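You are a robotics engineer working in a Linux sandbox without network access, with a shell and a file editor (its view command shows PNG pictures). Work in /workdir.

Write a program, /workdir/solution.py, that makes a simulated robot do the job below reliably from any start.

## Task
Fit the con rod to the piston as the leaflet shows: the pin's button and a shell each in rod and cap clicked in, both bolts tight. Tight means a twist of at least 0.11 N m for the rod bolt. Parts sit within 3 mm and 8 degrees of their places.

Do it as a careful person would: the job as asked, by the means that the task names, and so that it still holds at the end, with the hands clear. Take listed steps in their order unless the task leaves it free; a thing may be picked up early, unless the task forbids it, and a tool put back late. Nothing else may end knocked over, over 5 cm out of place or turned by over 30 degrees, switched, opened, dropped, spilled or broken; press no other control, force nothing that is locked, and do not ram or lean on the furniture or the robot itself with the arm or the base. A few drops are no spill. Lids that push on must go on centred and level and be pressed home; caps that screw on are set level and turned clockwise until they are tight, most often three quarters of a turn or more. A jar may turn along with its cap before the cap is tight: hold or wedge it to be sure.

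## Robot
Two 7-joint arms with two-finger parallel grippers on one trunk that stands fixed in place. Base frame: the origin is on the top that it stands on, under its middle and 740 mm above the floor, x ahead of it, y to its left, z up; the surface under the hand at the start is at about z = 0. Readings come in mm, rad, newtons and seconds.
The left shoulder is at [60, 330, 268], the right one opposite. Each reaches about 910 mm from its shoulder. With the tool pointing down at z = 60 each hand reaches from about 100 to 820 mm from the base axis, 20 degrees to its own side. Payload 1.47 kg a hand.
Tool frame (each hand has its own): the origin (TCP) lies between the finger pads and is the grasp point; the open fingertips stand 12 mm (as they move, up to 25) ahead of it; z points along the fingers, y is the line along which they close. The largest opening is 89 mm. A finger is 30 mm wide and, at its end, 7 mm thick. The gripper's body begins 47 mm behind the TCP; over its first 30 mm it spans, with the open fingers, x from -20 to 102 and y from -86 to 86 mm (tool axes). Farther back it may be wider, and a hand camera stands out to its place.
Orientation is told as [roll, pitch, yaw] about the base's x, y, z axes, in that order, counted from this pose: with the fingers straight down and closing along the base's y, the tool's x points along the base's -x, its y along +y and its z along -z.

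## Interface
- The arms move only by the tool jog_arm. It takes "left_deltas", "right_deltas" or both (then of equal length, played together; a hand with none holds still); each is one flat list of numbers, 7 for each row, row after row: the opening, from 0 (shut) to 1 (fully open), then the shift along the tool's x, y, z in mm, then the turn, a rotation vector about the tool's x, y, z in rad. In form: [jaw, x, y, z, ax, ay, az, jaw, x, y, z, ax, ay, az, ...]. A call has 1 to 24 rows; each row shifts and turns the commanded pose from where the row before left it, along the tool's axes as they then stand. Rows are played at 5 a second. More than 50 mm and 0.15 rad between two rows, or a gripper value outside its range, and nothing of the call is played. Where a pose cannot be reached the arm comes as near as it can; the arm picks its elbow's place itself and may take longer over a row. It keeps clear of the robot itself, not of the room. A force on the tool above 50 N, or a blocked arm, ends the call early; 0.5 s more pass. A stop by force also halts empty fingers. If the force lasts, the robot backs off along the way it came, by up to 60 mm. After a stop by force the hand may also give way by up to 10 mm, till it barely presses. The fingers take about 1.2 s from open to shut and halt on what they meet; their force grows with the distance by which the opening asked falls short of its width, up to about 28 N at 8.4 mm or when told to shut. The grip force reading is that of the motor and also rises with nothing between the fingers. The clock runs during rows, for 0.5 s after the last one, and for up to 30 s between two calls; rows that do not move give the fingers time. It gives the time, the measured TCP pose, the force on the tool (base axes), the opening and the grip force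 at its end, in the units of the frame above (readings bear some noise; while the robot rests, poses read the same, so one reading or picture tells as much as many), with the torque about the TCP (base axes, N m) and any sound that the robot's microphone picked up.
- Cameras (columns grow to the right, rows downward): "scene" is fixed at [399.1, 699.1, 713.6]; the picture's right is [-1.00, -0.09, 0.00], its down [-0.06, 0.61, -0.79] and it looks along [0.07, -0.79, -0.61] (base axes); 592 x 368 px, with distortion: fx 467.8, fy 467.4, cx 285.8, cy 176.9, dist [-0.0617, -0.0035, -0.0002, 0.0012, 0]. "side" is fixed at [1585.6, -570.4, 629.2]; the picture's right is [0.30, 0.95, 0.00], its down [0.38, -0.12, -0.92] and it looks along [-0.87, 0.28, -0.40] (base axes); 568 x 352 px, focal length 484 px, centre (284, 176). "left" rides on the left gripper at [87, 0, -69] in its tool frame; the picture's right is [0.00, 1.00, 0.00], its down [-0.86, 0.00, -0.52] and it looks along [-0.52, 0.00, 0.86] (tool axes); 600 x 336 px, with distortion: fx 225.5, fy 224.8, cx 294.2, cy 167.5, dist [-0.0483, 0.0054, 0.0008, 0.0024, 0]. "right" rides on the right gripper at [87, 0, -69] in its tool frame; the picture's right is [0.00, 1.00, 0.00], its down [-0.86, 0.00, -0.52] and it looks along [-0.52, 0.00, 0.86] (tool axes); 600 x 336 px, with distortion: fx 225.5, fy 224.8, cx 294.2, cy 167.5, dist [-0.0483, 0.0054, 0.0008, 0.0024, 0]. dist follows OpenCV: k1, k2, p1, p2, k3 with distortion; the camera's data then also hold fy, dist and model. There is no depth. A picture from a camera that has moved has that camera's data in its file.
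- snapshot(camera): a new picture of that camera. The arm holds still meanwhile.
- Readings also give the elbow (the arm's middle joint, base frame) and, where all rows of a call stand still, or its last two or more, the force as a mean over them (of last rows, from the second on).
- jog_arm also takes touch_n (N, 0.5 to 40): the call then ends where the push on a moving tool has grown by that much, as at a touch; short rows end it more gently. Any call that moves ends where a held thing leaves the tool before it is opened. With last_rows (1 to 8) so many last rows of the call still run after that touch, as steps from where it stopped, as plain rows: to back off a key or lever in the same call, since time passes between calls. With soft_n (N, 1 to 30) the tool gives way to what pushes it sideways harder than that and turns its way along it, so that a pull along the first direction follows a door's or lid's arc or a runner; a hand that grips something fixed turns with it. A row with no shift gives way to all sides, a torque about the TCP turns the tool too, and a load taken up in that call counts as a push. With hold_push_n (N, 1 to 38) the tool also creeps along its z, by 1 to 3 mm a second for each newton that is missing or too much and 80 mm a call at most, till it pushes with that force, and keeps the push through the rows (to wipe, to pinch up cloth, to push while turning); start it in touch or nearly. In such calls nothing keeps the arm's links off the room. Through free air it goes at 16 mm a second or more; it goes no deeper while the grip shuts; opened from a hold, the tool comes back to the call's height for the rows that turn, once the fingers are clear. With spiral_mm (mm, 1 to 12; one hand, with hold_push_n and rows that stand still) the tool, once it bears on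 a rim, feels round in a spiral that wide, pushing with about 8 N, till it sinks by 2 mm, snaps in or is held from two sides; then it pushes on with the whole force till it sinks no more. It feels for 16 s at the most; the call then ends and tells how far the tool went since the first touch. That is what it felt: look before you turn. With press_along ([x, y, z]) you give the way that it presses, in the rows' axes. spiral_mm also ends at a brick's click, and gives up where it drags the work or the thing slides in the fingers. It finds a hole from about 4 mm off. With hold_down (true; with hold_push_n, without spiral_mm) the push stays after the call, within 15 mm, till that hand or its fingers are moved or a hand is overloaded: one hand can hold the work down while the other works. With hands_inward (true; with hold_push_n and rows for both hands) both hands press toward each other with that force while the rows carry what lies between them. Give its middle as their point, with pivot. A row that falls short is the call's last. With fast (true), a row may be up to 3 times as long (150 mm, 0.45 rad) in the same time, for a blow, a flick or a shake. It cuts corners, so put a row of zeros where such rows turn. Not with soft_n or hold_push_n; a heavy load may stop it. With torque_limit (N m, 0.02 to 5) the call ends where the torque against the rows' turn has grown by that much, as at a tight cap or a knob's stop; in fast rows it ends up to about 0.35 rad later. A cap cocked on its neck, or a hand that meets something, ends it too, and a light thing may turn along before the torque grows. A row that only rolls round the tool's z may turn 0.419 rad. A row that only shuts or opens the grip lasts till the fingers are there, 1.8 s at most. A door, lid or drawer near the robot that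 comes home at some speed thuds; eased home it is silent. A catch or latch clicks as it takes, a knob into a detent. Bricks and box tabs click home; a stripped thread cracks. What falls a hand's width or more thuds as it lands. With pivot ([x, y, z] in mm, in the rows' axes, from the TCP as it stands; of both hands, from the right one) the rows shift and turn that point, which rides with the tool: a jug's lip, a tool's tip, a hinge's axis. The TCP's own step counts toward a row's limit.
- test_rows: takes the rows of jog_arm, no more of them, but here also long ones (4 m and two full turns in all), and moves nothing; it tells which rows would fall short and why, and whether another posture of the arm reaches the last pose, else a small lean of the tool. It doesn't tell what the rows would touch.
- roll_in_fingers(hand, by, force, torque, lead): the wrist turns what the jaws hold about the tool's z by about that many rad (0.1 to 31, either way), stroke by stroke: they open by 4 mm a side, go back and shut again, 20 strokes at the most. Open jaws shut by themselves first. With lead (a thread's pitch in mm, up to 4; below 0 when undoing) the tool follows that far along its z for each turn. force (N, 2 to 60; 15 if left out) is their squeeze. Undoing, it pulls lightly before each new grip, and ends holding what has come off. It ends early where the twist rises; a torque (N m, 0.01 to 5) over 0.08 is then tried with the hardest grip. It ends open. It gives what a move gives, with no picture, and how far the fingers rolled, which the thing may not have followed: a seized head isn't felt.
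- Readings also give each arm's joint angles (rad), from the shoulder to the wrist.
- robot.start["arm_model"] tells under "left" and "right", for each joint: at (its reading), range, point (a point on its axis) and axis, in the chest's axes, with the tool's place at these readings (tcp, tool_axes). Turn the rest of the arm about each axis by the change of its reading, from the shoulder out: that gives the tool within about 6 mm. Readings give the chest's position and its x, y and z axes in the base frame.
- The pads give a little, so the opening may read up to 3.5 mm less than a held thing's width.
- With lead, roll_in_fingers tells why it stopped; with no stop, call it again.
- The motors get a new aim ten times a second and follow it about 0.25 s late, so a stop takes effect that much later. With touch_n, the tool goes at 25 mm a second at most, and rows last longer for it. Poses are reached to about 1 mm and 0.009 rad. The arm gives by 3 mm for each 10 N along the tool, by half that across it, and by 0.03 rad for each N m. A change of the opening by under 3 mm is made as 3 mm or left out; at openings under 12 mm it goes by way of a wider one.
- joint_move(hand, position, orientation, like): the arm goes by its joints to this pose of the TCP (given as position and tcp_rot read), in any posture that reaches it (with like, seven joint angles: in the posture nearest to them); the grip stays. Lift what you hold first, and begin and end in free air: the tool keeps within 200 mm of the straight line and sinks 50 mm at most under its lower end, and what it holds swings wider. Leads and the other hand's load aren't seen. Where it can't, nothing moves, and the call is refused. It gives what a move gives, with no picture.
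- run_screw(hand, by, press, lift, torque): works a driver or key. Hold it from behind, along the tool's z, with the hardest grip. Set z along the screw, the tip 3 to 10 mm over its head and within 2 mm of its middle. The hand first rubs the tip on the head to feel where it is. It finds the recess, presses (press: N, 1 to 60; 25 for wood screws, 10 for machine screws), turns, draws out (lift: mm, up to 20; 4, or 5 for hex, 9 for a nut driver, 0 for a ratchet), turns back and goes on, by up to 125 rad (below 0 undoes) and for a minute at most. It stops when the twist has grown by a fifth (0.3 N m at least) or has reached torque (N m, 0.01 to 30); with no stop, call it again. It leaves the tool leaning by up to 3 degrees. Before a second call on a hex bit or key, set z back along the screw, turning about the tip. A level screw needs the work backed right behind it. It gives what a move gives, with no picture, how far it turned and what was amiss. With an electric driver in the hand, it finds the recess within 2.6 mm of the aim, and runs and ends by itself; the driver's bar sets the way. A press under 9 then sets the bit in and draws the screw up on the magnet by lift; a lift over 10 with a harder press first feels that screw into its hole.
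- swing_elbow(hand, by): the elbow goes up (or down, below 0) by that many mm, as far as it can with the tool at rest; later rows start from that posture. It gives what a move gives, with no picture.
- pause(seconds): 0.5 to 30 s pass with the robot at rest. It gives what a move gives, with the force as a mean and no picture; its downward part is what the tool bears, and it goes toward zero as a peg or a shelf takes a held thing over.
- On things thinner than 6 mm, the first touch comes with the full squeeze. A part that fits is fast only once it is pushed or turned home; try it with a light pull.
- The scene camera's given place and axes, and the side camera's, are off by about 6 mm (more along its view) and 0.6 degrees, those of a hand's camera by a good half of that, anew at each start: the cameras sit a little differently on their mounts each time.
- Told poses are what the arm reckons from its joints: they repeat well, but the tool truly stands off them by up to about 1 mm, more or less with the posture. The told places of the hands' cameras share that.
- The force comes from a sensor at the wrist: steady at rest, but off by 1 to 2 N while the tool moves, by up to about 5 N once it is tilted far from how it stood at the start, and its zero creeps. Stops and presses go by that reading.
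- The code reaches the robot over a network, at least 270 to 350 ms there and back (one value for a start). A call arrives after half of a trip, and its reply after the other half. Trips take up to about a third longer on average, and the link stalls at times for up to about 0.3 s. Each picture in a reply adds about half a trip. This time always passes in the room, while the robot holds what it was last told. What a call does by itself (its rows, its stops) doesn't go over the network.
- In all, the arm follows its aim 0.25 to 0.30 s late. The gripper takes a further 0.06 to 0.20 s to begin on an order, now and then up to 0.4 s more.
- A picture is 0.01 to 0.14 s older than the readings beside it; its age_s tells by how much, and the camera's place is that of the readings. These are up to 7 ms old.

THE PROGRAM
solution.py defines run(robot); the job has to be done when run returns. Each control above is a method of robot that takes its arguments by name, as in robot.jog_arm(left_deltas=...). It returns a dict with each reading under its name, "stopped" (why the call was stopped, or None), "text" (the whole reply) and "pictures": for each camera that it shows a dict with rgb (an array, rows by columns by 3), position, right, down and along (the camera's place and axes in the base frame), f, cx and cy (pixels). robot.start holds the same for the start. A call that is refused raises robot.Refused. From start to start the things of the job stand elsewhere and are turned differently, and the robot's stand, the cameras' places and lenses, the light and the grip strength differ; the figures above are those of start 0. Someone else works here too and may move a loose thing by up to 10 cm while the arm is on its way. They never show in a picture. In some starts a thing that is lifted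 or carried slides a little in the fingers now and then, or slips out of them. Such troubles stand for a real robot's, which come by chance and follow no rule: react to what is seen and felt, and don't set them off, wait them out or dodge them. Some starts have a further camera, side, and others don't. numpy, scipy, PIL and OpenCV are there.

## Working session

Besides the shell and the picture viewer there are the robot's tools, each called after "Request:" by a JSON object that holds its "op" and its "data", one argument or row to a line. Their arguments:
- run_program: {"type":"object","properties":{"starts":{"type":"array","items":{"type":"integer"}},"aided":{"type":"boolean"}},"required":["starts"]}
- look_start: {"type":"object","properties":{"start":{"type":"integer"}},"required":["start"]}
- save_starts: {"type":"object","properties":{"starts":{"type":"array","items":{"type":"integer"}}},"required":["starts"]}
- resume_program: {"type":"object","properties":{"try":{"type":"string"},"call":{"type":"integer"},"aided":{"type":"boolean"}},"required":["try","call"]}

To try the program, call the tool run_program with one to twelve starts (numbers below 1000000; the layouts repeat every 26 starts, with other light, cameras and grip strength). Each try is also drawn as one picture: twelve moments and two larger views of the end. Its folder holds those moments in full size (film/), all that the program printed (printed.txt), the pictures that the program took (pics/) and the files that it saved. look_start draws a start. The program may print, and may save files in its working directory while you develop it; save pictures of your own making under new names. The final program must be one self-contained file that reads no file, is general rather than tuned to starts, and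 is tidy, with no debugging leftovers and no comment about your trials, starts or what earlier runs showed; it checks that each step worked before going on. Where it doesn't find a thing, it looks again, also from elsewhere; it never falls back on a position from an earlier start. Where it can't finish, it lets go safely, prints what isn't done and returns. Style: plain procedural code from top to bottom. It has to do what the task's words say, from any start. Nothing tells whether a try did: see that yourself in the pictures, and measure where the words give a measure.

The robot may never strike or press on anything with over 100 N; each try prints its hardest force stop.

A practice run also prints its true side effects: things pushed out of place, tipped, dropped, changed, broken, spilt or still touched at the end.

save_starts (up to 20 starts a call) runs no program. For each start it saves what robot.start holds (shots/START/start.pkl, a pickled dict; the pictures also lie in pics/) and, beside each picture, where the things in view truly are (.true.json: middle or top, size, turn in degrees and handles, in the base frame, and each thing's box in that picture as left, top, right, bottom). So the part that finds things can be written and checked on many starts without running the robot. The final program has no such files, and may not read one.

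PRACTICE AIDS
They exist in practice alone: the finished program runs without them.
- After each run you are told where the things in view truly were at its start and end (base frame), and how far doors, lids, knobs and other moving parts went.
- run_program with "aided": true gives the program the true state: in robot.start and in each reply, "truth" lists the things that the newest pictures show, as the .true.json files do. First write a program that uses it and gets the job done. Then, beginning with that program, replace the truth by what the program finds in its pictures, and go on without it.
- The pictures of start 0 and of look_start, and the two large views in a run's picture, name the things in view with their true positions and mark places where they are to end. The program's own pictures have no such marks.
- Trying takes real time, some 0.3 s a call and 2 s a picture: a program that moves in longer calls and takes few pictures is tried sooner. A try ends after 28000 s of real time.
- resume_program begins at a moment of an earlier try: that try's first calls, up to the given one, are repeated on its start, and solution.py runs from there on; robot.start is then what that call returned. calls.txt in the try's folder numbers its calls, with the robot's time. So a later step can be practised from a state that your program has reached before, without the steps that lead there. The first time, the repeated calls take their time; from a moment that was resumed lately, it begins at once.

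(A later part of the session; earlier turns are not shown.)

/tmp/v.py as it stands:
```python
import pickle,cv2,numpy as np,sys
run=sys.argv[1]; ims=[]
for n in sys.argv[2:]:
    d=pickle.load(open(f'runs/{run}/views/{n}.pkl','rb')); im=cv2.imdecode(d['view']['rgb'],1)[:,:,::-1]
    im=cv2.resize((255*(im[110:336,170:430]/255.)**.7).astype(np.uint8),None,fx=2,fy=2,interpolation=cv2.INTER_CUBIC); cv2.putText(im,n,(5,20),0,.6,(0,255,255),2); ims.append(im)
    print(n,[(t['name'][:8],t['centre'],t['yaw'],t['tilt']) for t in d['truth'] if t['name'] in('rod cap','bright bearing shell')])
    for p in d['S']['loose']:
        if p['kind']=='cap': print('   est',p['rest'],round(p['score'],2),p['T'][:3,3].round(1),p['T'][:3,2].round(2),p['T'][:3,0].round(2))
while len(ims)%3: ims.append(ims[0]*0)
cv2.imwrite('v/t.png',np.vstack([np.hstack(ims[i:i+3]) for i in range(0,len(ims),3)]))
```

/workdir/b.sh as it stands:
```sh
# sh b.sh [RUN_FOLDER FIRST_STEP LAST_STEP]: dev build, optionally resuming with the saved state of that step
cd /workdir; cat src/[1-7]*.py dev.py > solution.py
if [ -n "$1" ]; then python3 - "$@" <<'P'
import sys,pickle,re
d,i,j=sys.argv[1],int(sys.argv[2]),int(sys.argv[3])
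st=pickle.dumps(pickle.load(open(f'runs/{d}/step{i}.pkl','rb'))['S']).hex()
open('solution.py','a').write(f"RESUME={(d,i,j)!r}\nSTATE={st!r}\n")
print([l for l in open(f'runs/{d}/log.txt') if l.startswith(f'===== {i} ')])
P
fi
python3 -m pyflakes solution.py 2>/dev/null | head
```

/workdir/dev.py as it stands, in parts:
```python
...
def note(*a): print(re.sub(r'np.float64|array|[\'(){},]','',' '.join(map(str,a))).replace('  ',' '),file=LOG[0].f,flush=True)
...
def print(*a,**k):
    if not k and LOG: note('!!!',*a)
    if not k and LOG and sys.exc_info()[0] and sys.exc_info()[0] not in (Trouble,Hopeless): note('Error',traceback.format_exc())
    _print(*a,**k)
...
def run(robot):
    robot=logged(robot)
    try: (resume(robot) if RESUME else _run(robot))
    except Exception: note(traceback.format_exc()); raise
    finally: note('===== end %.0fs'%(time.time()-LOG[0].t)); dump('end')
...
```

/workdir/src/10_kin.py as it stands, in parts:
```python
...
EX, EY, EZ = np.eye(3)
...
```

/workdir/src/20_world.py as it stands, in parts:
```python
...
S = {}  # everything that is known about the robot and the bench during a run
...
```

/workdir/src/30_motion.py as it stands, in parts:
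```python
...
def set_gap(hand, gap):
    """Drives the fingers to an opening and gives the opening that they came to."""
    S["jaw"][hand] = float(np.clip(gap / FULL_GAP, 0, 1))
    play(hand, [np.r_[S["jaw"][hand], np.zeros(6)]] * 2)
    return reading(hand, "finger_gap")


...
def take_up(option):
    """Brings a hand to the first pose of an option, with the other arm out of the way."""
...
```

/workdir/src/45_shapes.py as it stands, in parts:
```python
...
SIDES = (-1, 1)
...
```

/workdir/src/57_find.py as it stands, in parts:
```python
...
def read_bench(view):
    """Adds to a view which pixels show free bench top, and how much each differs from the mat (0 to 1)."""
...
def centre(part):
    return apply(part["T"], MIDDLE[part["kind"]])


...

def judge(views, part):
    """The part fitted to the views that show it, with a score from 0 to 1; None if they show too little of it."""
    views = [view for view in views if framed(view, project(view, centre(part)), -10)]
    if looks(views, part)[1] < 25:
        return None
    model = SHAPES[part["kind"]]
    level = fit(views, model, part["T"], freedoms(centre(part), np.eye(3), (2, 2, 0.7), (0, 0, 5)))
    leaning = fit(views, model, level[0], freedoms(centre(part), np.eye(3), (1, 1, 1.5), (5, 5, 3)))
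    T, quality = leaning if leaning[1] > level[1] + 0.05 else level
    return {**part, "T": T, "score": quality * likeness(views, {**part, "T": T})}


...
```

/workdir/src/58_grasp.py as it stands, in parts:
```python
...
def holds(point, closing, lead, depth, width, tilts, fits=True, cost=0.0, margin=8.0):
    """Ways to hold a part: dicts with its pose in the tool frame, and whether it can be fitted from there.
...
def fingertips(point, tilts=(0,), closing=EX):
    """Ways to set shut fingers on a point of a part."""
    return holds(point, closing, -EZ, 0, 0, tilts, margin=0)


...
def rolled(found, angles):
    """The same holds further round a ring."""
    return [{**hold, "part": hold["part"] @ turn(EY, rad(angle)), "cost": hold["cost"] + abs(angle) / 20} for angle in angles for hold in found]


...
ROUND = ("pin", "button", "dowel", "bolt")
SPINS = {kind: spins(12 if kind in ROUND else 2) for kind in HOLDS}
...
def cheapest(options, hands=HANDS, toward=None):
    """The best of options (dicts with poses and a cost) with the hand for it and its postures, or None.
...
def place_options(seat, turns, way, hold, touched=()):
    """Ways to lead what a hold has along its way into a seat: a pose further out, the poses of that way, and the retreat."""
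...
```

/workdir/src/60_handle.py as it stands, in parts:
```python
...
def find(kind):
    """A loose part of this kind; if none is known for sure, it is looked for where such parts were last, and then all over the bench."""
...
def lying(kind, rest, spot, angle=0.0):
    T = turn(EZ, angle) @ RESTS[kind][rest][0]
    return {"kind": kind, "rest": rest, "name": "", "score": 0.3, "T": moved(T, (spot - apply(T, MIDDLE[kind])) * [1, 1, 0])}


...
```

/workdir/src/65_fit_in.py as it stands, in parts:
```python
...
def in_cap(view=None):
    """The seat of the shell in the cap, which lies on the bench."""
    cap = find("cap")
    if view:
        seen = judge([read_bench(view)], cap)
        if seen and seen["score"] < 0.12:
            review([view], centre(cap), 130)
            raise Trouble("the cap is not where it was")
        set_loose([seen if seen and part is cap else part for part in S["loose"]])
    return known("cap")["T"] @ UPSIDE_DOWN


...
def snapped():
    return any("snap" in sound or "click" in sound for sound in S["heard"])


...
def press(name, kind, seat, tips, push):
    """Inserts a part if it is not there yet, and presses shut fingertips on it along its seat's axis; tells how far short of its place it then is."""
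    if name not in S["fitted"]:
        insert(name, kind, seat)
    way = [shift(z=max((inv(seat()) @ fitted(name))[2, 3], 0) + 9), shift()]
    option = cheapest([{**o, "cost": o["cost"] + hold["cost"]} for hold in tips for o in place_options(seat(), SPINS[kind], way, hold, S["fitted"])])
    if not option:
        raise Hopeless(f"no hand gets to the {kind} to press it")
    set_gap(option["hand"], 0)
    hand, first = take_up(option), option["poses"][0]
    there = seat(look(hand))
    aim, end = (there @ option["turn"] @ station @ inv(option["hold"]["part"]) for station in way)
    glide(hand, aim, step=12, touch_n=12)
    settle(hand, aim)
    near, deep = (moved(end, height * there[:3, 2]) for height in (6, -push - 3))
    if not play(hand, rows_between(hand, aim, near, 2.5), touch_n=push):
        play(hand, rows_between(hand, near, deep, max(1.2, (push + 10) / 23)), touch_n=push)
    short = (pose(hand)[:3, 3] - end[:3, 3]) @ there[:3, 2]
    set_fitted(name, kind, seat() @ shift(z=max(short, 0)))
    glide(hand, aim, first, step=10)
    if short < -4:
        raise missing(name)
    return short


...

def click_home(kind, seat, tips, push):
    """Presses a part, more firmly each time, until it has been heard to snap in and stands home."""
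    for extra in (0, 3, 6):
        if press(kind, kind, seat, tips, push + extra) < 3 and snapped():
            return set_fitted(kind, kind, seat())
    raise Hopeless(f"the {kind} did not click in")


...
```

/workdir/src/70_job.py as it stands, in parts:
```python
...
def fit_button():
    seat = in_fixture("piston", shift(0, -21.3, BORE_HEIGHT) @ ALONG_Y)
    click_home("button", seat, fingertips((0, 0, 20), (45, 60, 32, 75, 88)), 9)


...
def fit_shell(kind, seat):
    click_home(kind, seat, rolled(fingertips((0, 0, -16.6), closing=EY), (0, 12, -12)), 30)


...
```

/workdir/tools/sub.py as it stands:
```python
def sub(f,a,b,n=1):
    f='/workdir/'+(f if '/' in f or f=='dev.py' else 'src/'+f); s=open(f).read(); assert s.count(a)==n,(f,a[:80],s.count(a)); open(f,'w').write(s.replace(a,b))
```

```bash
cd /workdir && cat > /tmp/e.py <<'E'
exec(open('tools/sub.py').read())
sub('57_find.py','''def judge(views, part):
    """The part fitted to the views that show it, with a score from 0 to 1; None if they show too little of it."""''','''def judge(views, part, may_lean=True):
    """The part fitted to the views that show it, with a score from 0 to 1; None if they show too little of it."""''')
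sub('57_find.py','''    T, quality = leaning if leaning[1] > level[1] + 0.05 else level''','''    T, quality = leaning if may_lean and leaning[1] > level[1] + 0.05 else level''')
sub('65_fit_in.py','''    """The seat of the shell in the cap, which lies on the bench."""
    cap = find("cap")
    if view:
        seen = judge([read_bench(view)], cap)
''','''    """The seat of the shell in the cap, which lies level on the bench."""
    cap = find("cap")
    if view:
        level = lying("cap", 0, centre(cap), np.arctan2(cap["T"][1, 0], cap["T"][0, 0]))
        seen = judge([read_bench(view)], {**cap, "T": level["T"]}, may_lean=False)
''')
sub('65_fit_in.py','''and presses shut fingertips on it along''','''and presses the fingertips on it along''')
sub('65_fit_in.py','''    set_gap(option["hand"], 0)
    hand, first = take_up(option), option["poses"][0]''','''    set_gap(option["hand"], option["hold"]["open"])
    hand, first = take_up(option), option["poses"][0]''')
sub('65_fit_in.py','''def click_home(kind, seat, tips, push):
    """Presses a part, more firmly each time, until it has been heard to snap in and stands home."""
    for extra in (0, 3, 6):
        if press(kind, kind, seat, tips, push + extra) < 3 and snapped():''','''def click_home(kind, seat, presses):
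    """Gives a part one press after the other, until it has been heard to snap in and stands home."""
    for tips, push in presses:
        if press(kind, kind, seat, tips, push) < 3 and snapped():''')
sub('70_job.py','''    click_home("button", seat, fingertips((0, 0, 20), (45, 60, 32, 75, 88)), 9)''','''    click_home("button", seat, [(fingertips((0, 0, 20), (45, 60, 32, 75, 88)), push) for push in (9, 12, 15)])''')
sub('70_job.py','''    click_home(kind, seat, rolled(fingertips((0, 0, -16.6), closing=EY), (0, 12, -12)), 30)''','''    """Presses a shell in its middle. One that lies askew does not snap in; a finger on each of its ends sets it level."""
    middle, ends = rolled(fingertips((0, 0, -16.6), closing=EY), (0, 12, -12)), holds((0, 0, 0), EX, -EZ, 0, 35, (0,), margin=0)
    click_home(kind, seat, [(middle, 30), (ends, 20), (middle, 33), (ends, 25), (middle, 36)])''')
E
python3 /tmp/e.py; grep -n "UPSIDE_DOWN =" src/*.py; cp runs/051_start275/step8.pkl runs/051_start275/step8_orig.pkl; cp runs/051_start275/views/410.pkl runs/051_start275/step8.pkl; sh b.sh 051_start275 8 10; grep -n -B3 -A1 "stopped on its way" runs/051_start278/log.txt | cut -c1-250; grep -B4 "drag_clear" runs/051_start278/log.txt | grep "hold\|drag_clear\|touc" | cut -c1-150
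```

```text
src/45_shapes.py:10:HALF_TURN, UPSIDE_DOWN = turn(EZ, np.pi), turn(EX, np.pi)
['===== 8 the shell in the cap call 354 513s\n']
482-372 joint r [378.7 -13.2 231.8] f [0.8 0.2 -2.8] g 24.0  dq 0.04
483-373 joint r [401.0 -99.1 315.5] f [0.7 0.3 -1.6] g 24.0 stopped right hand: the arm was blocked; the commanded pose is now the measured one [the right forearm leant on something up to 14 N] dq 2.10
484-374 joint r [378.2 -13.1 232.2] f [1.0 0.2 -2.0] g 24.0  dq 0.03
485:!!! the cap on the rod: the right arm was stopped on its way; trying again
486-375 joint r [366.2 -17.0 202.8] f [1.2 0.4 -1.9] g 24.0  dq 0.01
469 jog_a r r: 10 touc: 3 [370.6 -182.4 44.5] f [0.6 0.2 1.3] g 0.0 stopped in row 7 right hand: touch 
470 jog_a r r: 24 hold: 4 pres: [0.42 0.0 0.91] [405.5 -123.0 28.3] f [-1.3 -1.5 3.7] g 0.0  
  # drag_clear bolt [ 360. -195.  6.] 13s
486 jog_a r r: 10 touc: 3 [387.1 -170.9 44.2] f [0.2 0.3 0.3] g 0.0 stopped in row 7 right hand: touch 
487 jog_a r r: 24 hold: 4 pres: [0.42 0.0 0.91] [422.1 -110.1 43.8] f [-0.2 -1.0 4.0] g 0.0  
  # drag_clear bolt [ 374. -182.  6.] 14s
501 jog_a r r: 10 touc: 3 [426.0 -142.1 44.3] f [0.0 0.5 1.3] g 0.0 stopped in row 7 right hand: touch 
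502 jog_a r r: 24 hold: 4 pres: [0.42 0.0 0.91] [355.9 -141.3 28.7] f [2.4 -0.1 3.4] g 0.0  
  # drag_clear bolt [ 409. -144.  7.] 10s
533 jog_a r r: 10 touc: 3 [410.3 -142.1 42.8] f [-0.2 1.1 1.5] g 0.0 stopped in row 8 right hand: touch 
534 jog_a r r: 24 hold: 4 pres: [0.42 0.0 0.91] [350.6 -175.9 28.3] f [2.3 1.7 4.9] g 0.0  
  # drag_clear bolt [ 396. -149.  6.] 16s
544 jog_a r r: 10 touc: 3 [370.3 -188.5 37.1] f [-0.3 -0.1 1.2] g 0.0 stopped in row 10 right hand: touch 
545 jog_a r r: 24 hold: 4 pres: [0.42 0.0 0.91] [405.1 -127.8 28.4] f [-0.6 -0.2 3.7] g 0.0  
  # drag_clear bolt [ 379. -174.  6.] 10s
```

Request:
{"op": "resume_program", "data": {
  "try": "051_start275",
  "call": 410,
  "aided": true
}}

```text
start 275: the program crashed; ended at 2989 s after 1158 calls; force stops 0; side effects: none; picture: runs/052_start275/film.png
truly, at the start (base frame, mm): con rod middle [70.0, 151.0, 12.0], turned 151.0 degrees; gudgeon pin middle [80.0, -179.0, 26.0], turned -90.0 degrees; rod cap middle [265.0, -110.0, 17.0], turned 63.0 degrees; ring dowel middle [115.0, -128.0, 8.0], turned -86.0 degrees; ring dowel middle [160.0, -161.0, 8.0], turned 74.0 degrees; pin button middle [153.0, -272.0, 10.0], turned -86.0 degrees; copper bearing shell middle [274.0, 68.0, 13.0], turned -160.0 degrees; bright bearing shell middle [285.0, 372.0, 13.0], turned 178.0 degrees; rod bolt middle [304.0, -24.0, 6.0], turned 95.0 degrees; rod bolt middle [42.0, -113.0, 6.0], turned 147.0 degrees; leaflet middle [456.0, 341.0, 133.0], turned -85.0 degrees; slipper piston middle [160.0, 0.0, 45.0], turned -90.0 degrees
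truly, at the end (base frame, mm): con rod middle [160.0, 0.0, 115.0], turned -91.0 degrees; gudgeon pin middle [160.0, 0.0, 54.0], turned 90.0 degrees; rod cap middle [262.0, -118.0, 17.0], turned 61.0 degrees; ring dowel middle [160.0, -34.0, 196.0], turned -58.0 degrees; ring dowel middle [161.0, 34.0, 196.0], turned 105.0 degrees; pin button middle [128.0, 0.0, 54.0], turned -90.0 degrees; copper bearing shell middle [160.0, 0.0, 181.0], turned -90.0 degrees; bright bearing shell middle [255.0, -129.0, 15.0], turned -24.0 degrees; rod bolt middle [302.0, -34.0, 6.0], turned -119.0 degrees; rod bolt middle [42.0, -113.0, 6.0], turned 147.0 degrees; slipper piston middle [160.0, 0.0, 45.0], turned -90.0 degrees
the shell in the cap: the cap is not where it was; trying again
the shell in the cap: the bright shell is not in its seat; trying again
the shell in the cap: the bright shell lay where no hand could take it; trying again
the shell in the cap: the bright shell is not where it was; trying again
the shell in the cap: the bright shell lay where no hand could take it; trying again
the shell in the cap: the bright shell lay where no hand could take it; trying again
the shell in the cap: the bright shell lay where no hand could take it; trying again
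the shell in the cap: the bright shell is not where it was; trying again
the shell in the cap: the bright shell lay where no hand could take it; trying again
the shell in the cap: the bright shell lay where no hand could take it; trying again
the shell in the cap: the bright shell is not where it was; trying again
the shell in the cap: the bright shell lay where no hand could take it; trying again
the shell in the cap: the bright shell is not where it was; trying again
the shell in the cap: the bright shell is not where it was; trying again
the shell in the cap: the bright shell is not where it was; trying again
the shell in the cap: the bright shell lay where no hand could take it; trying again
the shell in the cap: the bright shell lay where no hand could take it; trying again
the shell in the cap: the bright shell is not where it was; trying again
the shell in the cap: the bright shell lay where no hand could take it; trying again
the shell in the cap: the bright shell lay where no hand could take it; trying again
Traceback (most recent call last):
  File "solution.py", line 2495, in run
    try: (resume(robot) if RESUME else _run(robot))
          ~~~~~~^^^^^^^
  File "solution.py", line 2501, in resume
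    for step in STEPS[i:j]: do_step(*step)
                            ~~~~~~~^^^^^^^
  File "solution.py", line 2486, in do_step
    note('=====',i,name,'call',LOG[0].n,'%.0fs'%(time.time()-LOG[0].t)); _do_step(name,*a)
                                                                         ~~~~~~~~^^^^^^^^^
  File "solution.py", line 2369, in do_step
    raise Hopeless("it failed too often")
<run_path>.Hopeless: it failed too often
```

```bash
cd /workdir && grep -v "joint [lr]" runs/052_start275/log.txt | head -40 | cut -c1-200; ls runs/052_start275/views | head
```

```text
===== 8 the shell in the cap call 0 0s
1 jog_a r r: 2 [265.7 -107.7 106.5] f [-0.7 0.0 0.4] g 0.0  
3 snapshot right
4 jog_a r r: 5 touc: 12 [267.9 -108.1 51.7] f [-1.1 -0.1 0.0] g 0.0  
5 jog_a r r: 1 [267.8 -108.1 51.6] f [-0.9 -0.1 0.1] g 0.0  
6 jog_a r r: 2 touc: 30 [267.7 -107.9 47.8] f [-0.9 -0.2 0.2] g 0.0  
7 jog_a r r: 23 touc: 30 [267.8 -108.2 42.0] f [-2.1 -0.9 4.1] g 0.0 stopped in row 11 right hand: touch 
8 jog_a r r: 7 [265.3 -107.5 105.3] f [-1.0 -0.7 -0.3] g 0.0  
  # press bright shell 0.4 7s
9 jog_a r r: 2 [265.6 -107.5 105.2] f [-0.9 -0.3 -0.1] g 34.8  
20 snapshot right
21 jog_a r r: 5 touc: 12 [267.8 -108.6 68.2] f [-0.4 -0.3 0.4] g 34.8  
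22 jog_a r r: 1 [267.8 -108.4 68.3] f [-0.5 -0.5 0.4] g 34.8  
23 jog_a r r: 1 [267.2 -107.4 67.0] f [-0.7 -0.5 0.5] g 34.8  
24 jog_a r r: 2 touc: 20 [267.3 -107.1 63.0] f [-0.9 -0.7 0.2] g 34.8  
25 jog_a r r: 23 touc: 20 [270.6 -101.9 56.7] f [-1.0 -0.5 -0.1] g 35.1 stopped in row 13 right hand: touch 
26 jog_a r r: 8 [267.5 -108.3 122.8] f [-0.6 -0.5 0.2] g 34.8  
  # press bright shell -1.5 13s
27 jog_a r r: 2 [267.5 -108.2 122.6] f [-0.8 -0.2 0.2] g 0.0  
30 snapshot right
  # review [bol0 68 bol0 25 cap0 16] 
!!! the shell in the cap: the cap is not where it was; trying again
31 jog_a r r: 2 [268.0 -107.9 106.1] f [-0.8 -0.2 0.2] g 0.0  
33 snapshot right
34 jog_a r r: 5 touc: 12 [262.6 -117.7 50.8] f [-0.6 -0.3 0.5] g 0.0  
35 jog_a r r: 1 [263.1 -118.4 50.7] f [-0.8 -0.7 0.4] g 0.0  
36 jog_a r r: 1 [262.4 -117.6 50.6] f [-0.6 -0.5 0.4] g 0.0  
37 jog_a r r: 2 touc: 30 [262.4 -117.5 47.9] f [-0.8 -0.4 0.5] g 0.0  
38 jog_a r r: 23 touc: 30 [262.1 -117.9 42.2] f [-1.3 -0.8 4.2] g 0.0 stopped in row 11 right hand: touch 
39 jog_a r r: 7 [262.8 -117.7 105.4] f [-0.8 -0.6 0.3] g 0.0  
  # press bright shell 0.5 7s
40 jog_a r r: 2 [262.9 -118.4 105.2] f [-0.9 -0.4 0.3] g 34.8  
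42 snapshot right
43 jog_a r r: 5 touc: 12 [261.6 -119.1 67.7] f [-0.6 -0.3 0.4] g 34.8  
44 jog_a r r: 1 [262.7 -118.4 68.0] f [-0.6 -0.6 0.4] g 34.8  
45 jog_a r r: 1 [262.7 -118.4 68.0] f [-0.6 -0.3 0.4] g 34.8  
46 jog_a r r: 2 touc: 20 [262.5 -118.3 64.9] f [-0.8 -0.4 0.4] g 34.8  
47 jog_a r r: 23 touc: 20 [261.8 -118.9 58.3] f [-1.0 -0.7 3.1] g 35.1 stopped in row 12 right hand: touch 
48 jog_a r r: 7 [262.1 -118.5 122.5] f [-0.8 -0.5 0.1] g 34.8  
  # press bright shell 0.0 8s
003.pkl
020.pkl
030.pkl
033.pkl
042.pkl
052.pkl
061.pkl
073.pkl
078.pkl
086.pkl
```

```bash
cd /workdir && python3 /tmp/v.py 052_start275 003 020 030 033 042 052; grep -v "joint [lr]" runs/052_start275/log.txt | sed -n 41,62p | cut -c1-200
```

```text
003 [('rod cap', [268.0, -108.0, 17.0], 63.0, 0), ('bright b', [269.0, -106.0, 22.0], -117.0, 8)]
   est 0 0.39 [ 266.2 -107.    33.6] [ 0.04  0.08 -1.  ] [0.45 0.89 0.09]
020 [('rod cap', [268.0, -108.0, 17.0], 63.0, 0), ('bright b', [269.0, -106.0, 22.0], -117.0, 8)]
   est 0 0.46 [ 267.8 -107.9   34. ] [ 0. -0. -1.] [0.46 0.89 0.  ]
030 [('rod cap', [262.0, -118.0, 17.0], 63.0, 0), ('bright b', [263.0, -117.0, 22.0], -117.0, 7)]
   est 0 0.34 [ 267.7 -108.2   33.9] [ 0. -0. -1.] [0.46 0.89 0.  ]
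033 [('rod cap', [262.0, -118.0, 17.0], 63.0, 0), ('bright b', [263.0, -117.0, 22.0], -117.0, 7)]
   est 0 0.16 [ 264.1 -115.9   34.4] [ 0.09  0.12 -0.99] [0.46 0.88 0.14]
042 [('rod cap', [262.0, -118.0, 17.0], 63.0, 0), ('bright b', [263.0, -117.0, 22.0], -117.0, 7)]
   est 0 0.29 [ 262.5 -118.    34. ] [ 0. -0. -1.] [0.46 0.89 0.  ]
052 [('rod cap', [263.0, -116.0, 17.0], 62.0, 0), ('bright b', [264.0, -115.0, 22.0], -118.0, 7)]
   est 0 0.35 [ 262.  -118.6   34. ] [ 0. -0. -1.] [0.46 0.89 0.  ]
49 jog_a r r: 2 [262.1 -118.4 122.3] f [-0.5 -0.6 0.1] g 0.0  
52 snapshot right
53 jog_a r r: 5 touc: 12 [263.3 -117.1 51.4] f [-0.6 -0.6 0.3] g 0.0  
54 jog_a r r: 1 [263.7 -115.7 50.4] f [-0.8 -0.5 0.3] g 0.0  
55 jog_a r r: 1 [262.7 -116.2 50.4] f [-0.6 -0.3 0.4] g 0.0  
56 jog_a r r: 2 touc: 33 [262.9 -116.0 46.6] f [-0.8 -0.5 0.5] g 0.0  
57 jog_a r r: 23 touc: 33 [263.4 -116.4 42.1] f [-1.2 -1.5 4.6] g 0.0 stopped in row 10 right hand: touch 
58 jog_a r r: 7 [261.9 -118.5 104.6] f [-0.7 -0.5 -0.1] g 0.0  
  # press bright shell 0.7 10s
59 jog_a r r: 2 [261.8 -118.5 104.4] f [-0.4 -0.3 -0.1] g 34.8  
61 snapshot right
62 jog_a r r: 5 touc: 12 [262.3 -117.1 67.6] f [-0.9 -0.5 0.1] g 34.8  
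63 jog_a r r: 1 [263.4 -116.9 67.7] f [-0.7 -0.5 0.3] g 34.8  
64 jog_a r r: 1 [263.3 -117.0 67.7] f [-1.1 -0.5 0.4] g 34.8  
65 jog_a r r: 2 touc: 25 [263.6 -116.6 63.9] f [-0.6 -0.3 0.5] g 34.8  
66 jog_a r r: 23 touc: 25 [262.5 -116.1 50.8] f [-1.1 -1.0 3.2] g 34.8 stopped in row 16 right hand: touch 
67 jog_a r r: 8 [263.8 -117.3 122.4] f [-0.7 -0.4 -0.2] g 34.8  
!!! the shell in the cap: the bright shell is not in its seat; trying again
72 jog_a r r: 2 [220.3 -143.5 197.4] f [-0.6 -0.7 0.3] g 90.7  
73 snapshot right
  # review [bol0 57 bol0 54 cap0 34 bri2 10] 
78 snapshot right
```

View /workdir/v/t.png

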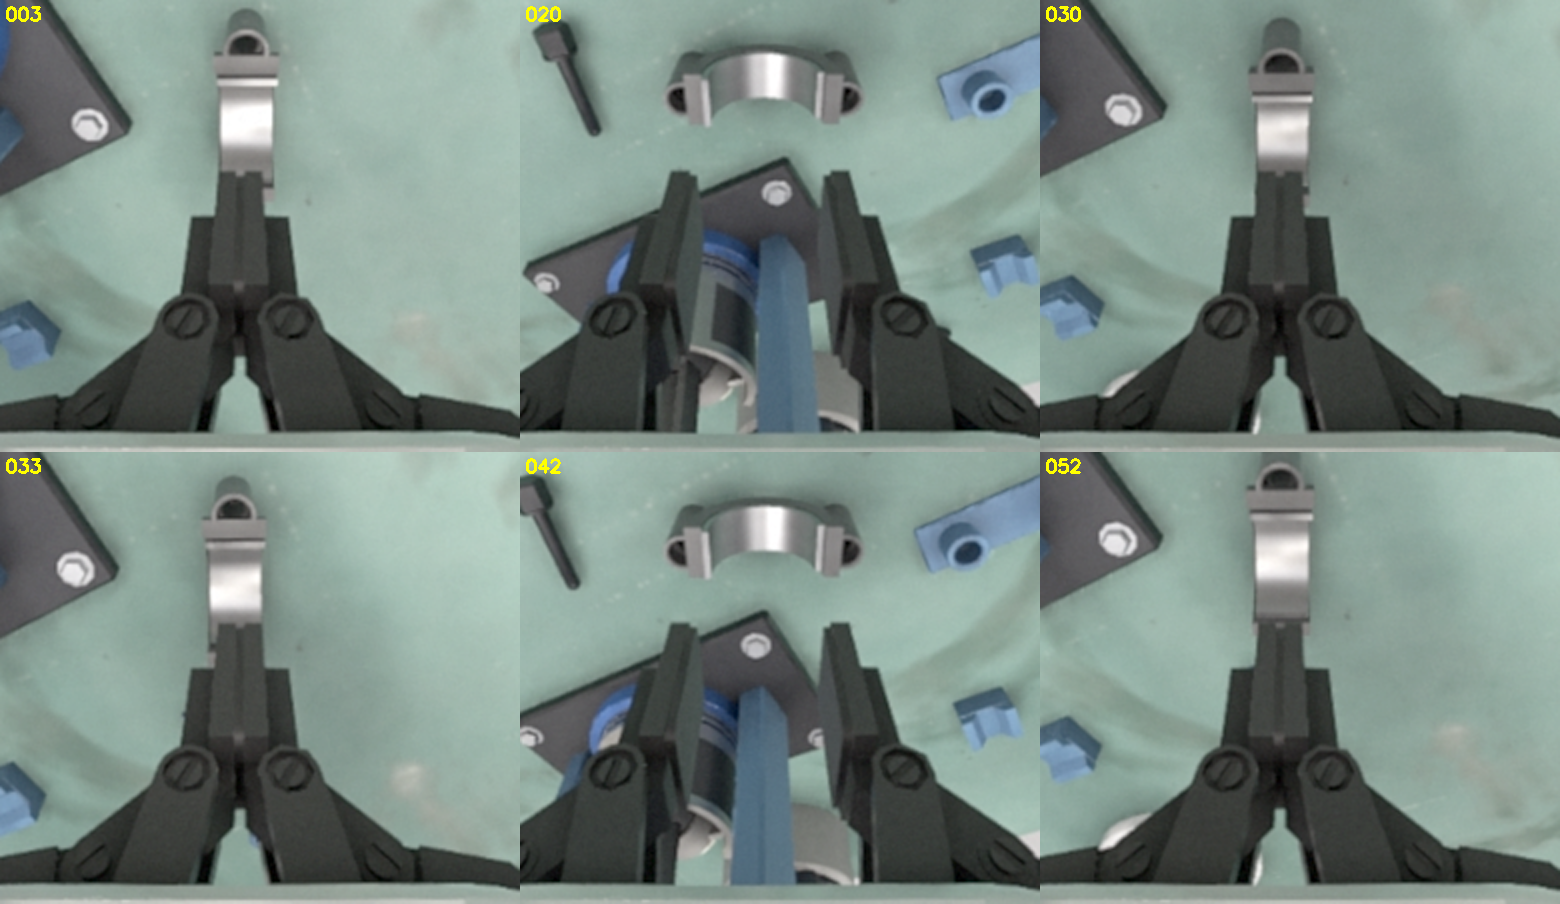

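```bash
cd /workdir && cat > /tmp/e.py <<'E'
exec(open('tools/sub.py').read())
sub('65_fit_in.py','''and presses the fingertips on it along''','''and presses shut fingertips on it along''')
sub('65_fit_in.py','''    set_gap(option["hand"], option["hold"]["open"])
    hand, first = take_up(option), option["poses"][0]''','''    set_gap(option["hand"], 0)
    hand, first = take_up(option), option["poses"][0]''')
sub('65_fit_in.py','''    option = cheapest([{**o, "cost": o["cost"] + hold["cost"]} for hold in tips for o in place_options(seat(), SPINS[kind], way, hold, S["fitted"])])''','''    turns = SPINS[kind] if kind in ROUND else [np.eye(4)]
    option = cheapest([{**o, "cost": o["cost"] + hold["cost"]} for hold in tips for o in place_options(seat(), turns, way, hold, S["fitted"])])''')
sub('70_job.py','''    """Presses a shell in its middle. One that lies askew does not snap in; a finger on each of its ends sets it level."""
    middle, ends = rolled(fingertips((0, 0, -16.6), closing=EY), (0, 12, -12)), holds((0, 0, 0), EX, -EZ, 0, 35, (0,), margin=0)
    click_home(kind, seat, [(middle, 30), (ends, 20), (middle, 33), (ends, 25), (middle, 36)])''','''    """Presses a shell in its middle. One that lies askew does not snap in; a press on each of its ends sets it level."""
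    middle = rolled(fingertips((0, 0, -16.6), closing=EY), (0, 12, -12))
    ends = [(fingertips((side * 12.5, 0, 0), closing=EY), 10) for side in SIDES]
    click_home(kind, seat, [(middle, 30), *ends, (middle, 33), (middle, 36)])''')
E
python3 /tmp/e.py; sh b.sh 051_start275 8 10; sed -n 20,74p src/45_shapes.py | grep -n -i "shell\|cap" | cut -c1-220
```

```text
['===== 8 the shell in the cap call 354 513s\n']
37:def cap_prisms():
39:                                             for s in SIDES for low, high, bore in ((0, 10, 6.7), (10, CAP_HEIGHT, 4.3))]
47:SHELL = [half_ring(25.1, 22.5, 11, -1)]
48:PRISMS = {"fixture": fixture_prisms(), "piston": piston_prisms(), "rod": rod_prisms(), "cap": cap_prisms(),
49:          "lined cap": cap_prisms() + placed(UPSIDE_DOWN, SHELL), "copper shell": SHELL, "bright shell": SHELL,
```

Request:
{"op": "resume_program", "data": {
  "try": "051_start275",
  "call": 410,
  "aided": true
}}

```text
start 275: the program crashed; ended at 875 s after 42 calls; force stops 0; side effects: none; picture: runs/053_start275/film.png
truly, at the start (base frame, mm): con rod middle [70.0, 151.0, 12.0], turned 151.0 degrees; gudgeon pin middle [80.0, -179.0, 26.0], turned -90.0 degrees; rod cap middle [265.0, -110.0, 17.0], turned 63.0 degrees; ring dowel middle [115.0, -128.0, 8.0], turned -86.0 degrees; ring dowel middle [160.0, -161.0, 8.0], turned 74.0 degrees; pin button middle [153.0, -272.0, 10.0], turned -86.0 degrees; copper bearing shell middle [274.0, 68.0, 13.0], turned -160.0 degrees; bright bearing shell middle [285.0, 372.0, 13.0], turned 178.0 degrees; rod bolt middle [304.0, -24.0, 6.0], turned 95.0 degrees; rod bolt middle [42.0, -113.0, 6.0], turned 147.0 degrees; leaflet middle [456.0, 341.0, 133.0], turned -85.0 degrees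; slipper piston middle [160.0, 0.0, 45.0], turned -90.0 degrees
truly, at the end (base frame, mm): con rod middle [160.0, 0.0, 115.0], turned -91.0 degrees; rod cap middle [268.0, -108.0, 17.0], turned 63.0 degrees; ring dowel middle [160.0, -34.0, 196.0], turned -58.0 degrees; ring dowel middle [161.0, 34.0, 196.0], turned 105.0 degrees; pin button middle [128.0, 0.0, 54.0], turned -90.0 degrees; copper bearing shell middle [160.0, 0.0, 181.0], turned -90.0 degrees; bright bearing shell middle [269.0, -106.0, 22.0], turned -117.0 degrees; rod bolt middle [304.0, -24.0, 6.0], turned 95.0 degrees; rod bolt middle [42.0, -113.0, 6.0], turned 147.0 degrees; slipper piston middle [160.0, 0.0, 45.0], turned -90.0 degrees
Traceback (most recent call last):
  File "solution.py", line 2497, in run
    try: (resume(robot) if RESUME else _run(robot))
          ~~~~~~^^^^^^^
  File "solution.py", line 2503, in resume
    for step in STEPS[i:j]: do_step(*step)
                            ~~~~~~~^^^^^^^
  File "solution.py", line 2488, in do_step
    note('=====',i,name,'call',LOG[0].n,'%.0fs'%(time.time()-LOG[0].t)); _do_step(name,*a)
                                                                         ~~~~~~~~^^^^^^^^^
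  File "solution.py", line 2366, in do_step
    return step(*given)
  File "solution.py", line 2328, in fit_bright_shell
    fit_shell("bright shell", in_cap)
    ~~~~~~~~~^^^^^^^^^^^^^^^^^^^^^^^^
  File "solution.py", line 2318, in fit_shell
    click_home(kind, seat, [(middle, 30), *ends, (middle, 33), (middle, 36)])
    ~~~~~~~~~~^^^^^^^^^^^^^^^^^^^^^^^^^^^^^^^^^^^^^^^^^^^^^^^^^^^^^^^^^^^^^^^
  File "solution.py", line 2128, in click_home
    raise Hopeless(f"the {kind} did not click in")
<run_path>.Hopeless: the bright shell did not click in
```

```bash
cd /workdir && grep -v "joint [lr]" runs/053_start275/log.txt | head -44 | cut -c1-160; python3 /tmp/v.py 053_start275 $(ls runs/053_start275/views | sed 's/.pkl//') | grep -v est
```

```text
===== 8 the shell in the cap call 0 0s
1 jog_a r r: 2 [265.5 -107.6 106.4] f [-0.9 0.0 0.3] g 0.0  
3 snapshot right
4 jog_a r r: 5 touc: 12 [267.4 -107.7 51.3] f [-0.8 -0.4 0.3] g 0.0  
5 jog_a r r: 2 touc: 30 [267.2 -107.5 48.4] f [-1.0 -0.4 0.5] g 0.0  
6 jog_a r r: 23 touc: 30 [267.4 -108.2 42.1] f [-2.2 -0.9 4.8] g 0.0 stopped in row 11 right hand: touch 
7 jog_a r r: 7 [265.4 -107.9 106.0] f [-0.9 0.0 0.2] g 0.0  
  # press bright shell 0.5 8s
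8 jog_a r r: 2 [265.6 -108.0 105.7] f [-0.8 0.0 0.4] g 0.0  
10 snapshot right
11 jog_a r r: 5 touc: 12 [262.7 -119.3 67.8] f [-0.7 -0.2 0.3] g 0.0  
12 jog_a r r: 1 [262.0 -118.5 67.8] f [-0.5 -0.3 0.5] g 0.0  
13 jog_a r r: 1 [262.0 -118.5 67.8] f [-0.5 -0.2 0.4] g 0.0  
14 jog_a r r: 2 touc: 10 [262.0 -118.6 64.2] f [-0.7 -0.4 0.4] g 0.0  
15 jog_a r r: 16 touc: 10 [261.6 -118.8 58.3] f [-0.8 -0.8 1.2] g 0.0 stopped in row 10 right hand: touch 
16 jog_a r r: 7 [262.1 -118.9 123.1] f [-1.0 -0.7 -0.1] g 0.0  
  # press bright shell 0.1 7s
17 jog_a r r: 2 [262.2 -119.1 123.3] f [-0.9 -0.4 0.0] g 0.0  
19 snapshot right
20 jog_a r r: 5 touc: 12 [273.2 -97.2 67.4] f [-0.9 -0.5 0.4] g 0.0  
21 jog_a r r: 2 touc: 10 [273.3 -97.0 64.4] f [-0.8 -0.7 0.4] g 0.0  
22 jog_a r r: 16 touc: 10 [273.1 -97.1 62.0] f [-1.6 -1.1 1.7] g 0.0 stopped in row 7 right hand: touch 
23 jog_a r r: 7 [273.8 -97.0 121.8] f [-0.7 -0.4 0.1] g 0.0  
  # press bright shell 3.8 6s
24 jog_a r r: 2 [273.8 -96.9 121.5] f [-0.7 -0.2 0.3] g 0.0  
26 snapshot right
27 jog_a r r: 5 touc: 12 [267.8 -107.9 55.3] f [-0.6 -0.4 0.6] g 0.0  
28 jog_a r r: 1 [267.8 -107.4 53.6] f [-0.7 -0.4 0.5] g 0.0  
29 jog_a r r: 1 [268.0 -107.5 54.7] f [-0.6 -0.2 0.5] g 0.0  
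30 jog_a r r: 3 touc: 33 [267.5 -107.5 47.3] f [-0.6 -0.4 0.3] g 0.0  
31 jog_a r r: 23 touc: 33 [267.8 -108.0 42.2] f [-0.8 -1.1 4.0] g 0.0 stopped in row 11 right hand: touch 
32 jog_a r r: 8 [267.5 -107.5 108.7] f [-0.7 -0.5 0.0] g 0.0  
  # press bright shell 0.7 8s
33 jog_a r r: 2 [267.5 -107.4 108.7] f [-0.6 -0.3 0.4] g 0.0  
35 snapshot right
36 jog_a r r: 5 touc: 12 [267.8 -108.2 51.5] f [-0.6 -0.4 0.5] g 0.0  
37 jog_a r r: 1 [267.8 -107.9 51.8] f [-0.5 -0.5 0.5] g 0.0  
38 jog_a r r: 1 [268.2 -106.5 50.7] f [-0.6 -0.3 0.3] g 0.0  
39 jog_a r r: 2 touc: 36 [267.8 -106.3 46.8] f [-0.7 -0.5 0.5] g 0.0  
40 jog_a r r: 23 touc: 36 [268.8 -107.2 43.0] f [-1.9 -1.1 4.4] g 0.0 stopped in row 10 right hand: touch 
41 jog_a r r: 7 [266.6 -106.5 105.5] f [-0.9 -0.4 0.0] g 0.0  
42 jog_a r r: 1 [267.4 -107.9 106.4] f [-0.8 -0.4 0.2] g 0.0  
  # press bright shell 1.5 8s
Traceback most recent call last:
003 [('rod cap', [268.0, -108.0, 17.0], 63.0, 0), ('bright b', [269.0, -106.0, 22.0], -117.0, 8)]
010 [('rod cap', [267.0, -108.0, 17.0], 63.0, 0), ('bright b', [269.0, -106.0, 22.0], -117.0, 8)]
019 [('rod cap', [267.0, -108.0, 17.0], 63.0, 0), ('bright b', [269.0, -106.0, 22.0], -117.0, 8)]
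026 [('rod cap', [268.0, -108.0, 17.0], 63.0, 0), ('bright b', [269.0, -107.0, 22.0], -117.0, 8)]
035 [('rod cap', [268.0, -108.0, 17.0], 63.0, 0), ('bright b', [269.0, -106.0, 22.0], -117.0, 7)]
```

```bash
cd /workdir && sed -i 's/closing=EY), 10) for side in SIDES/closing=EY), 30) for side in SIDES/' src/70_job.py && python3 - <<'E'
s=open('/workdir/dev.py').read()
s=s.replace("    except Exception: note(traceback.format_exc()); raise","    except Hopeless as e: print('HOPELESS',e)\n    except Exception: note(traceback.format_exc()); raise")
open('/workdir/dev.py','w').write(s)
E
sh b.sh 051_start275 8 10
```

```text
['===== 8 the shell in the cap call 354 513s\n']
```

Request:
{"op": "resume_program", "data": {
  "try": "051_start275",
  "call": 410,
  "aided": true
}}

```text
start 275: the program ran to its end; ended at 982 s after 101 calls; force stops 0; side effects: none; picture: runs/054_start275/film.png
truly, at the start (base frame, mm): con rod middle [70.0, 151.0, 12.0], turned 151.0 degrees; gudgeon pin middle [80.0, -179.0, 26.0], turned -90.0 degrees; rod cap middle [265.0, -110.0, 17.0], turned 63.0 degrees; ring dowel middle [115.0, -128.0, 8.0], turned -86.0 degrees; ring dowel middle [160.0, -161.0, 8.0], turned 74.0 degrees; pin button middle [153.0, -272.0, 10.0], turned -86.0 degrees; copper bearing shell middle [274.0, 68.0, 13.0], turned -160.0 degrees; bright bearing shell middle [285.0, 372.0, 13.0], turned 178.0 degrees; rod bolt middle [304.0, -24.0, 6.0], turned 95.0 degrees; rod bolt middle [42.0, -113.0, 6.0], turned 147.0 degrees; leaflet middle [456.0, 341.0, 133.0], turned -85.0 degrees; slipper piston middle [160.0, 0.0, 45.0], turned -90.0 degrees
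truly, at the end (base frame, mm): con rod middle [160.0, -1.0, 115.0], turned -91.0 degrees; rod cap middle [160.0, -1.0, 211.0], turned 89.0 degrees; ring dowel middle [160.0, -35.0, 196.0], turned -57.0 degrees; ring dowel middle [161.0, 33.0, 196.0], turned 105.0 degrees; pin button middle [128.0, 0.0, 54.0], turned -90.0 degrees; copper bearing shell middle [160.0, -1.0, 181.0], turned -90.0 degrees; bright bearing shell middle [160.0, -1.0, 207.0], turned -91.0 degrees; rod bolt middle [304.0, -24.0, 6.0], turned 95.0 degrees; rod bolt middle [42.0, -113.0, 6.0], turned 147.0 degrees; slipper piston middle [160.0, 0.0, 45.0], turned -90.0 degrees
```

```bash
cd /workdir && grep -v "joint [lr]" runs/054_start275/log.txt | head -36 | grep "touc\|#" | cut -c1-200; python3 /tmp/v.py 054_start275 $(ls runs/054_start275/views | sed 's/.pkl//' | head -6) | grep -v est; sed -n 476,490p runs/051_start278/log.txt | cut -c1-200; grep "^37[0-6] " runs/051_start278/jm.txt
```

```text
4 jog_a r r: 5 touc: 12 [267.4 -107.7 51.3] f [-0.8 -0.4 0.3] g 0.0  
5 jog_a r r: 2 touc: 30 [267.2 -107.5 48.4] f [-1.0 -0.4 0.5] g 0.0  
6 jog_a r r: 23 touc: 30 [267.4 -108.2 42.1] f [-2.2 -0.9 4.8] g 0.0 stopped in row 11 right hand: touch 
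  # press bright shell 0.5 7s
11 jog_a r r: 5 touc: 12 [262.7 -119.3 67.8] f [-0.7 -0.2 0.3] g 0.0  
14 jog_a r r: 2 touc: 30 [262.0 -118.6 64.2] f [-0.7 -0.4 0.4] g 0.0  
15 jog_a r r: 23 touc: 30 [261.8 -119.1 58.2] f [-0.4 -1.5 2.5] g 0.0 stopped in row 11 right hand: touch 
  # press bright shell 0.0 8s
20 jog_a r r: 5 touc: 12 [274.0 -96.5 67.7] f [-0.9 -0.3 0.3] g 0.0  
23 jog_a r r: 2 touc: 30 [273.2 -97.3 65.0] f [-0.6 -0.4 0.3] g 0.0  
24 jog_a r r: 23 touc: 30 [274.1 -97.2 58.3] f [-1.2 -0.8 1.5] g 0.0 stopped in row 9 right hand: touch 
  # press bright shell 0.1 8s
29 jog_a r r: 5 touc: 12 [267.9 -107.8 51.1] f [-0.7 -0.4 0.3] g 0.0  
32 jog_a r r: 2 touc: 33 [267.5 -108.2 47.6] f [-0.8 -0.3 0.6] g 0.0  
33 jog_a r r: 23 touc: 33 [267.3 -107.2 41.7] f [-1.3 -1.1 5.0] g 0.0 stopped in row 12 right hand: touch [heard: snap] 
  # press bright shell 0.2 8s
003 [('rod cap', [268.0, -108.0, 17.0], 63.0, 0), ('bright b', [269.0, -106.0, 22.0], -117.0, 8)]
010 [('rod cap', [267.0, -108.0, 17.0], 63.0, 0), ('bright b', [269.0, -106.0, 22.0], -117.0, 8)]
019 [('rod cap', [267.0, -108.0, 17.0], 63.0, 0), ('bright b', [269.0, -106.0, 22.0], -117.0, 8)]
028 [('rod cap', [268.0, -108.0, 17.0], 63.0, 0), ('bright b', [268.0, -108.0, 21.0], -118.0, 0)]
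044 [('rod cap', [268.0, -108.0, 17.0], 63.0, 0), ('bright b', [268.0, -108.0, 21.0], -118.0, 0)]
046 [('rod cap', [268.0, -108.0, 17.0], 63.0, 0), ('bright b', [268.0, -108.0, 21.0], -118.0, 0)]
366 joint r [687.5 -540.1 104.2] f [0.3 -0.2 -1.8] g 24.0  dq 0.04
367 joint r [694.4 -677.8 215.7] f [0.6 0.4 -1.4] g 24.0  dq 0.05
368 joint r [718.1 -513.0 143.9] f [0.5 0.0 -1.2] g 24.0  dq 0.04
369 joint r [690.5 -343.6 183.9] f [0.8 -0.4 -1.7] g 24.0  dq 0.01
370 joint r [609.6 -192.5 215.5] f [0.6 -0.2 -1.0] g 24.0  dq 0.02
371 joint r [484.2 -77.6 200.1] f [0.6 0.2 -1.6] g 24.0  dq 0.01
372 joint r [378.7 -13.2 231.8] f [0.8 0.2 -2.8] g 24.0  dq 0.04
373 joint r [401.0 -99.1 315.5] f [0.7 0.3 -1.6] g 24.0 stopped right hand: the arm was blocked; the commanded pose is now the measured one [the right forearm leant on something up to 14 N] dq 2.10
374 joint r [378.2 -13.1 232.2] f [1.0 0.2 -2.0] g 24.0  dq 0.03
!!! the cap on the rod: the right arm was stopped on its way; trying again
375 joint r [366.2 -17.0 202.8] f [1.2 0.4 -1.9] g 24.0  dq 0.01
376 joint r [270.0 0.0 170.2] f [1.1 0.1 -2.3] g 24.0  dq 0.02
377 snapshot right
  # examine lined cap [ 0.3 0.  0.1 -0.1 -0.2 -0.1] TRUE [-0.8 0.5 -0.2] tilt 76/76 [0.55 0.56 0.56 0.56] 
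378 jog_a l l: 2 [189.8 555.7 437.4] f [-0.2 0.2 -0.1] g 40.0  
370 right -0.634 0.232 0.653 2.428 -0.767 -0.48 0.873 -0.62 0.227 0.635 2.428 -0.771 -0.482 0.885 61.0 61.0
371 right -0.48 0.108 0.659 2.642 -0.931 -0.662 1.037 -0.471 0.103 0.649 2.639 -0.937 -0.656 1.044 54.0 54.0
372 right -0.476 0.19 0.733 2.724 -1.11 -0.992 1.012 -0.44 0.187 0.696 2.723 -1.112 -0.998 1.018 40.0 39.0
373 right -0.373 0.693 0.645 2.798 -1.319 -1.212 0.591 1.529 -1.407 -1.223 2.993 0.236 -0.243 -0.524 30.0 -32.0
374 right -0.476 0.19 0.733 2.724 -1.11 -0.992 1.012 -0.447 0.182 0.707 2.726 -1.105 -0.997 1.019 40.0 39.0
375 right -0.253 0.515 0.491 2.72 -1.099 -1.232 0.867 -0.264 0.518 0.501 2.719 -1.101 -1.227 0.864 29.0 29.0
376 right -0.101 0.527 0.372 2.729 -1.389 -1.165 0.889 -0.12 0.531 0.389 2.73 -1.393 -1.155 0.892 22.0 22.0
```

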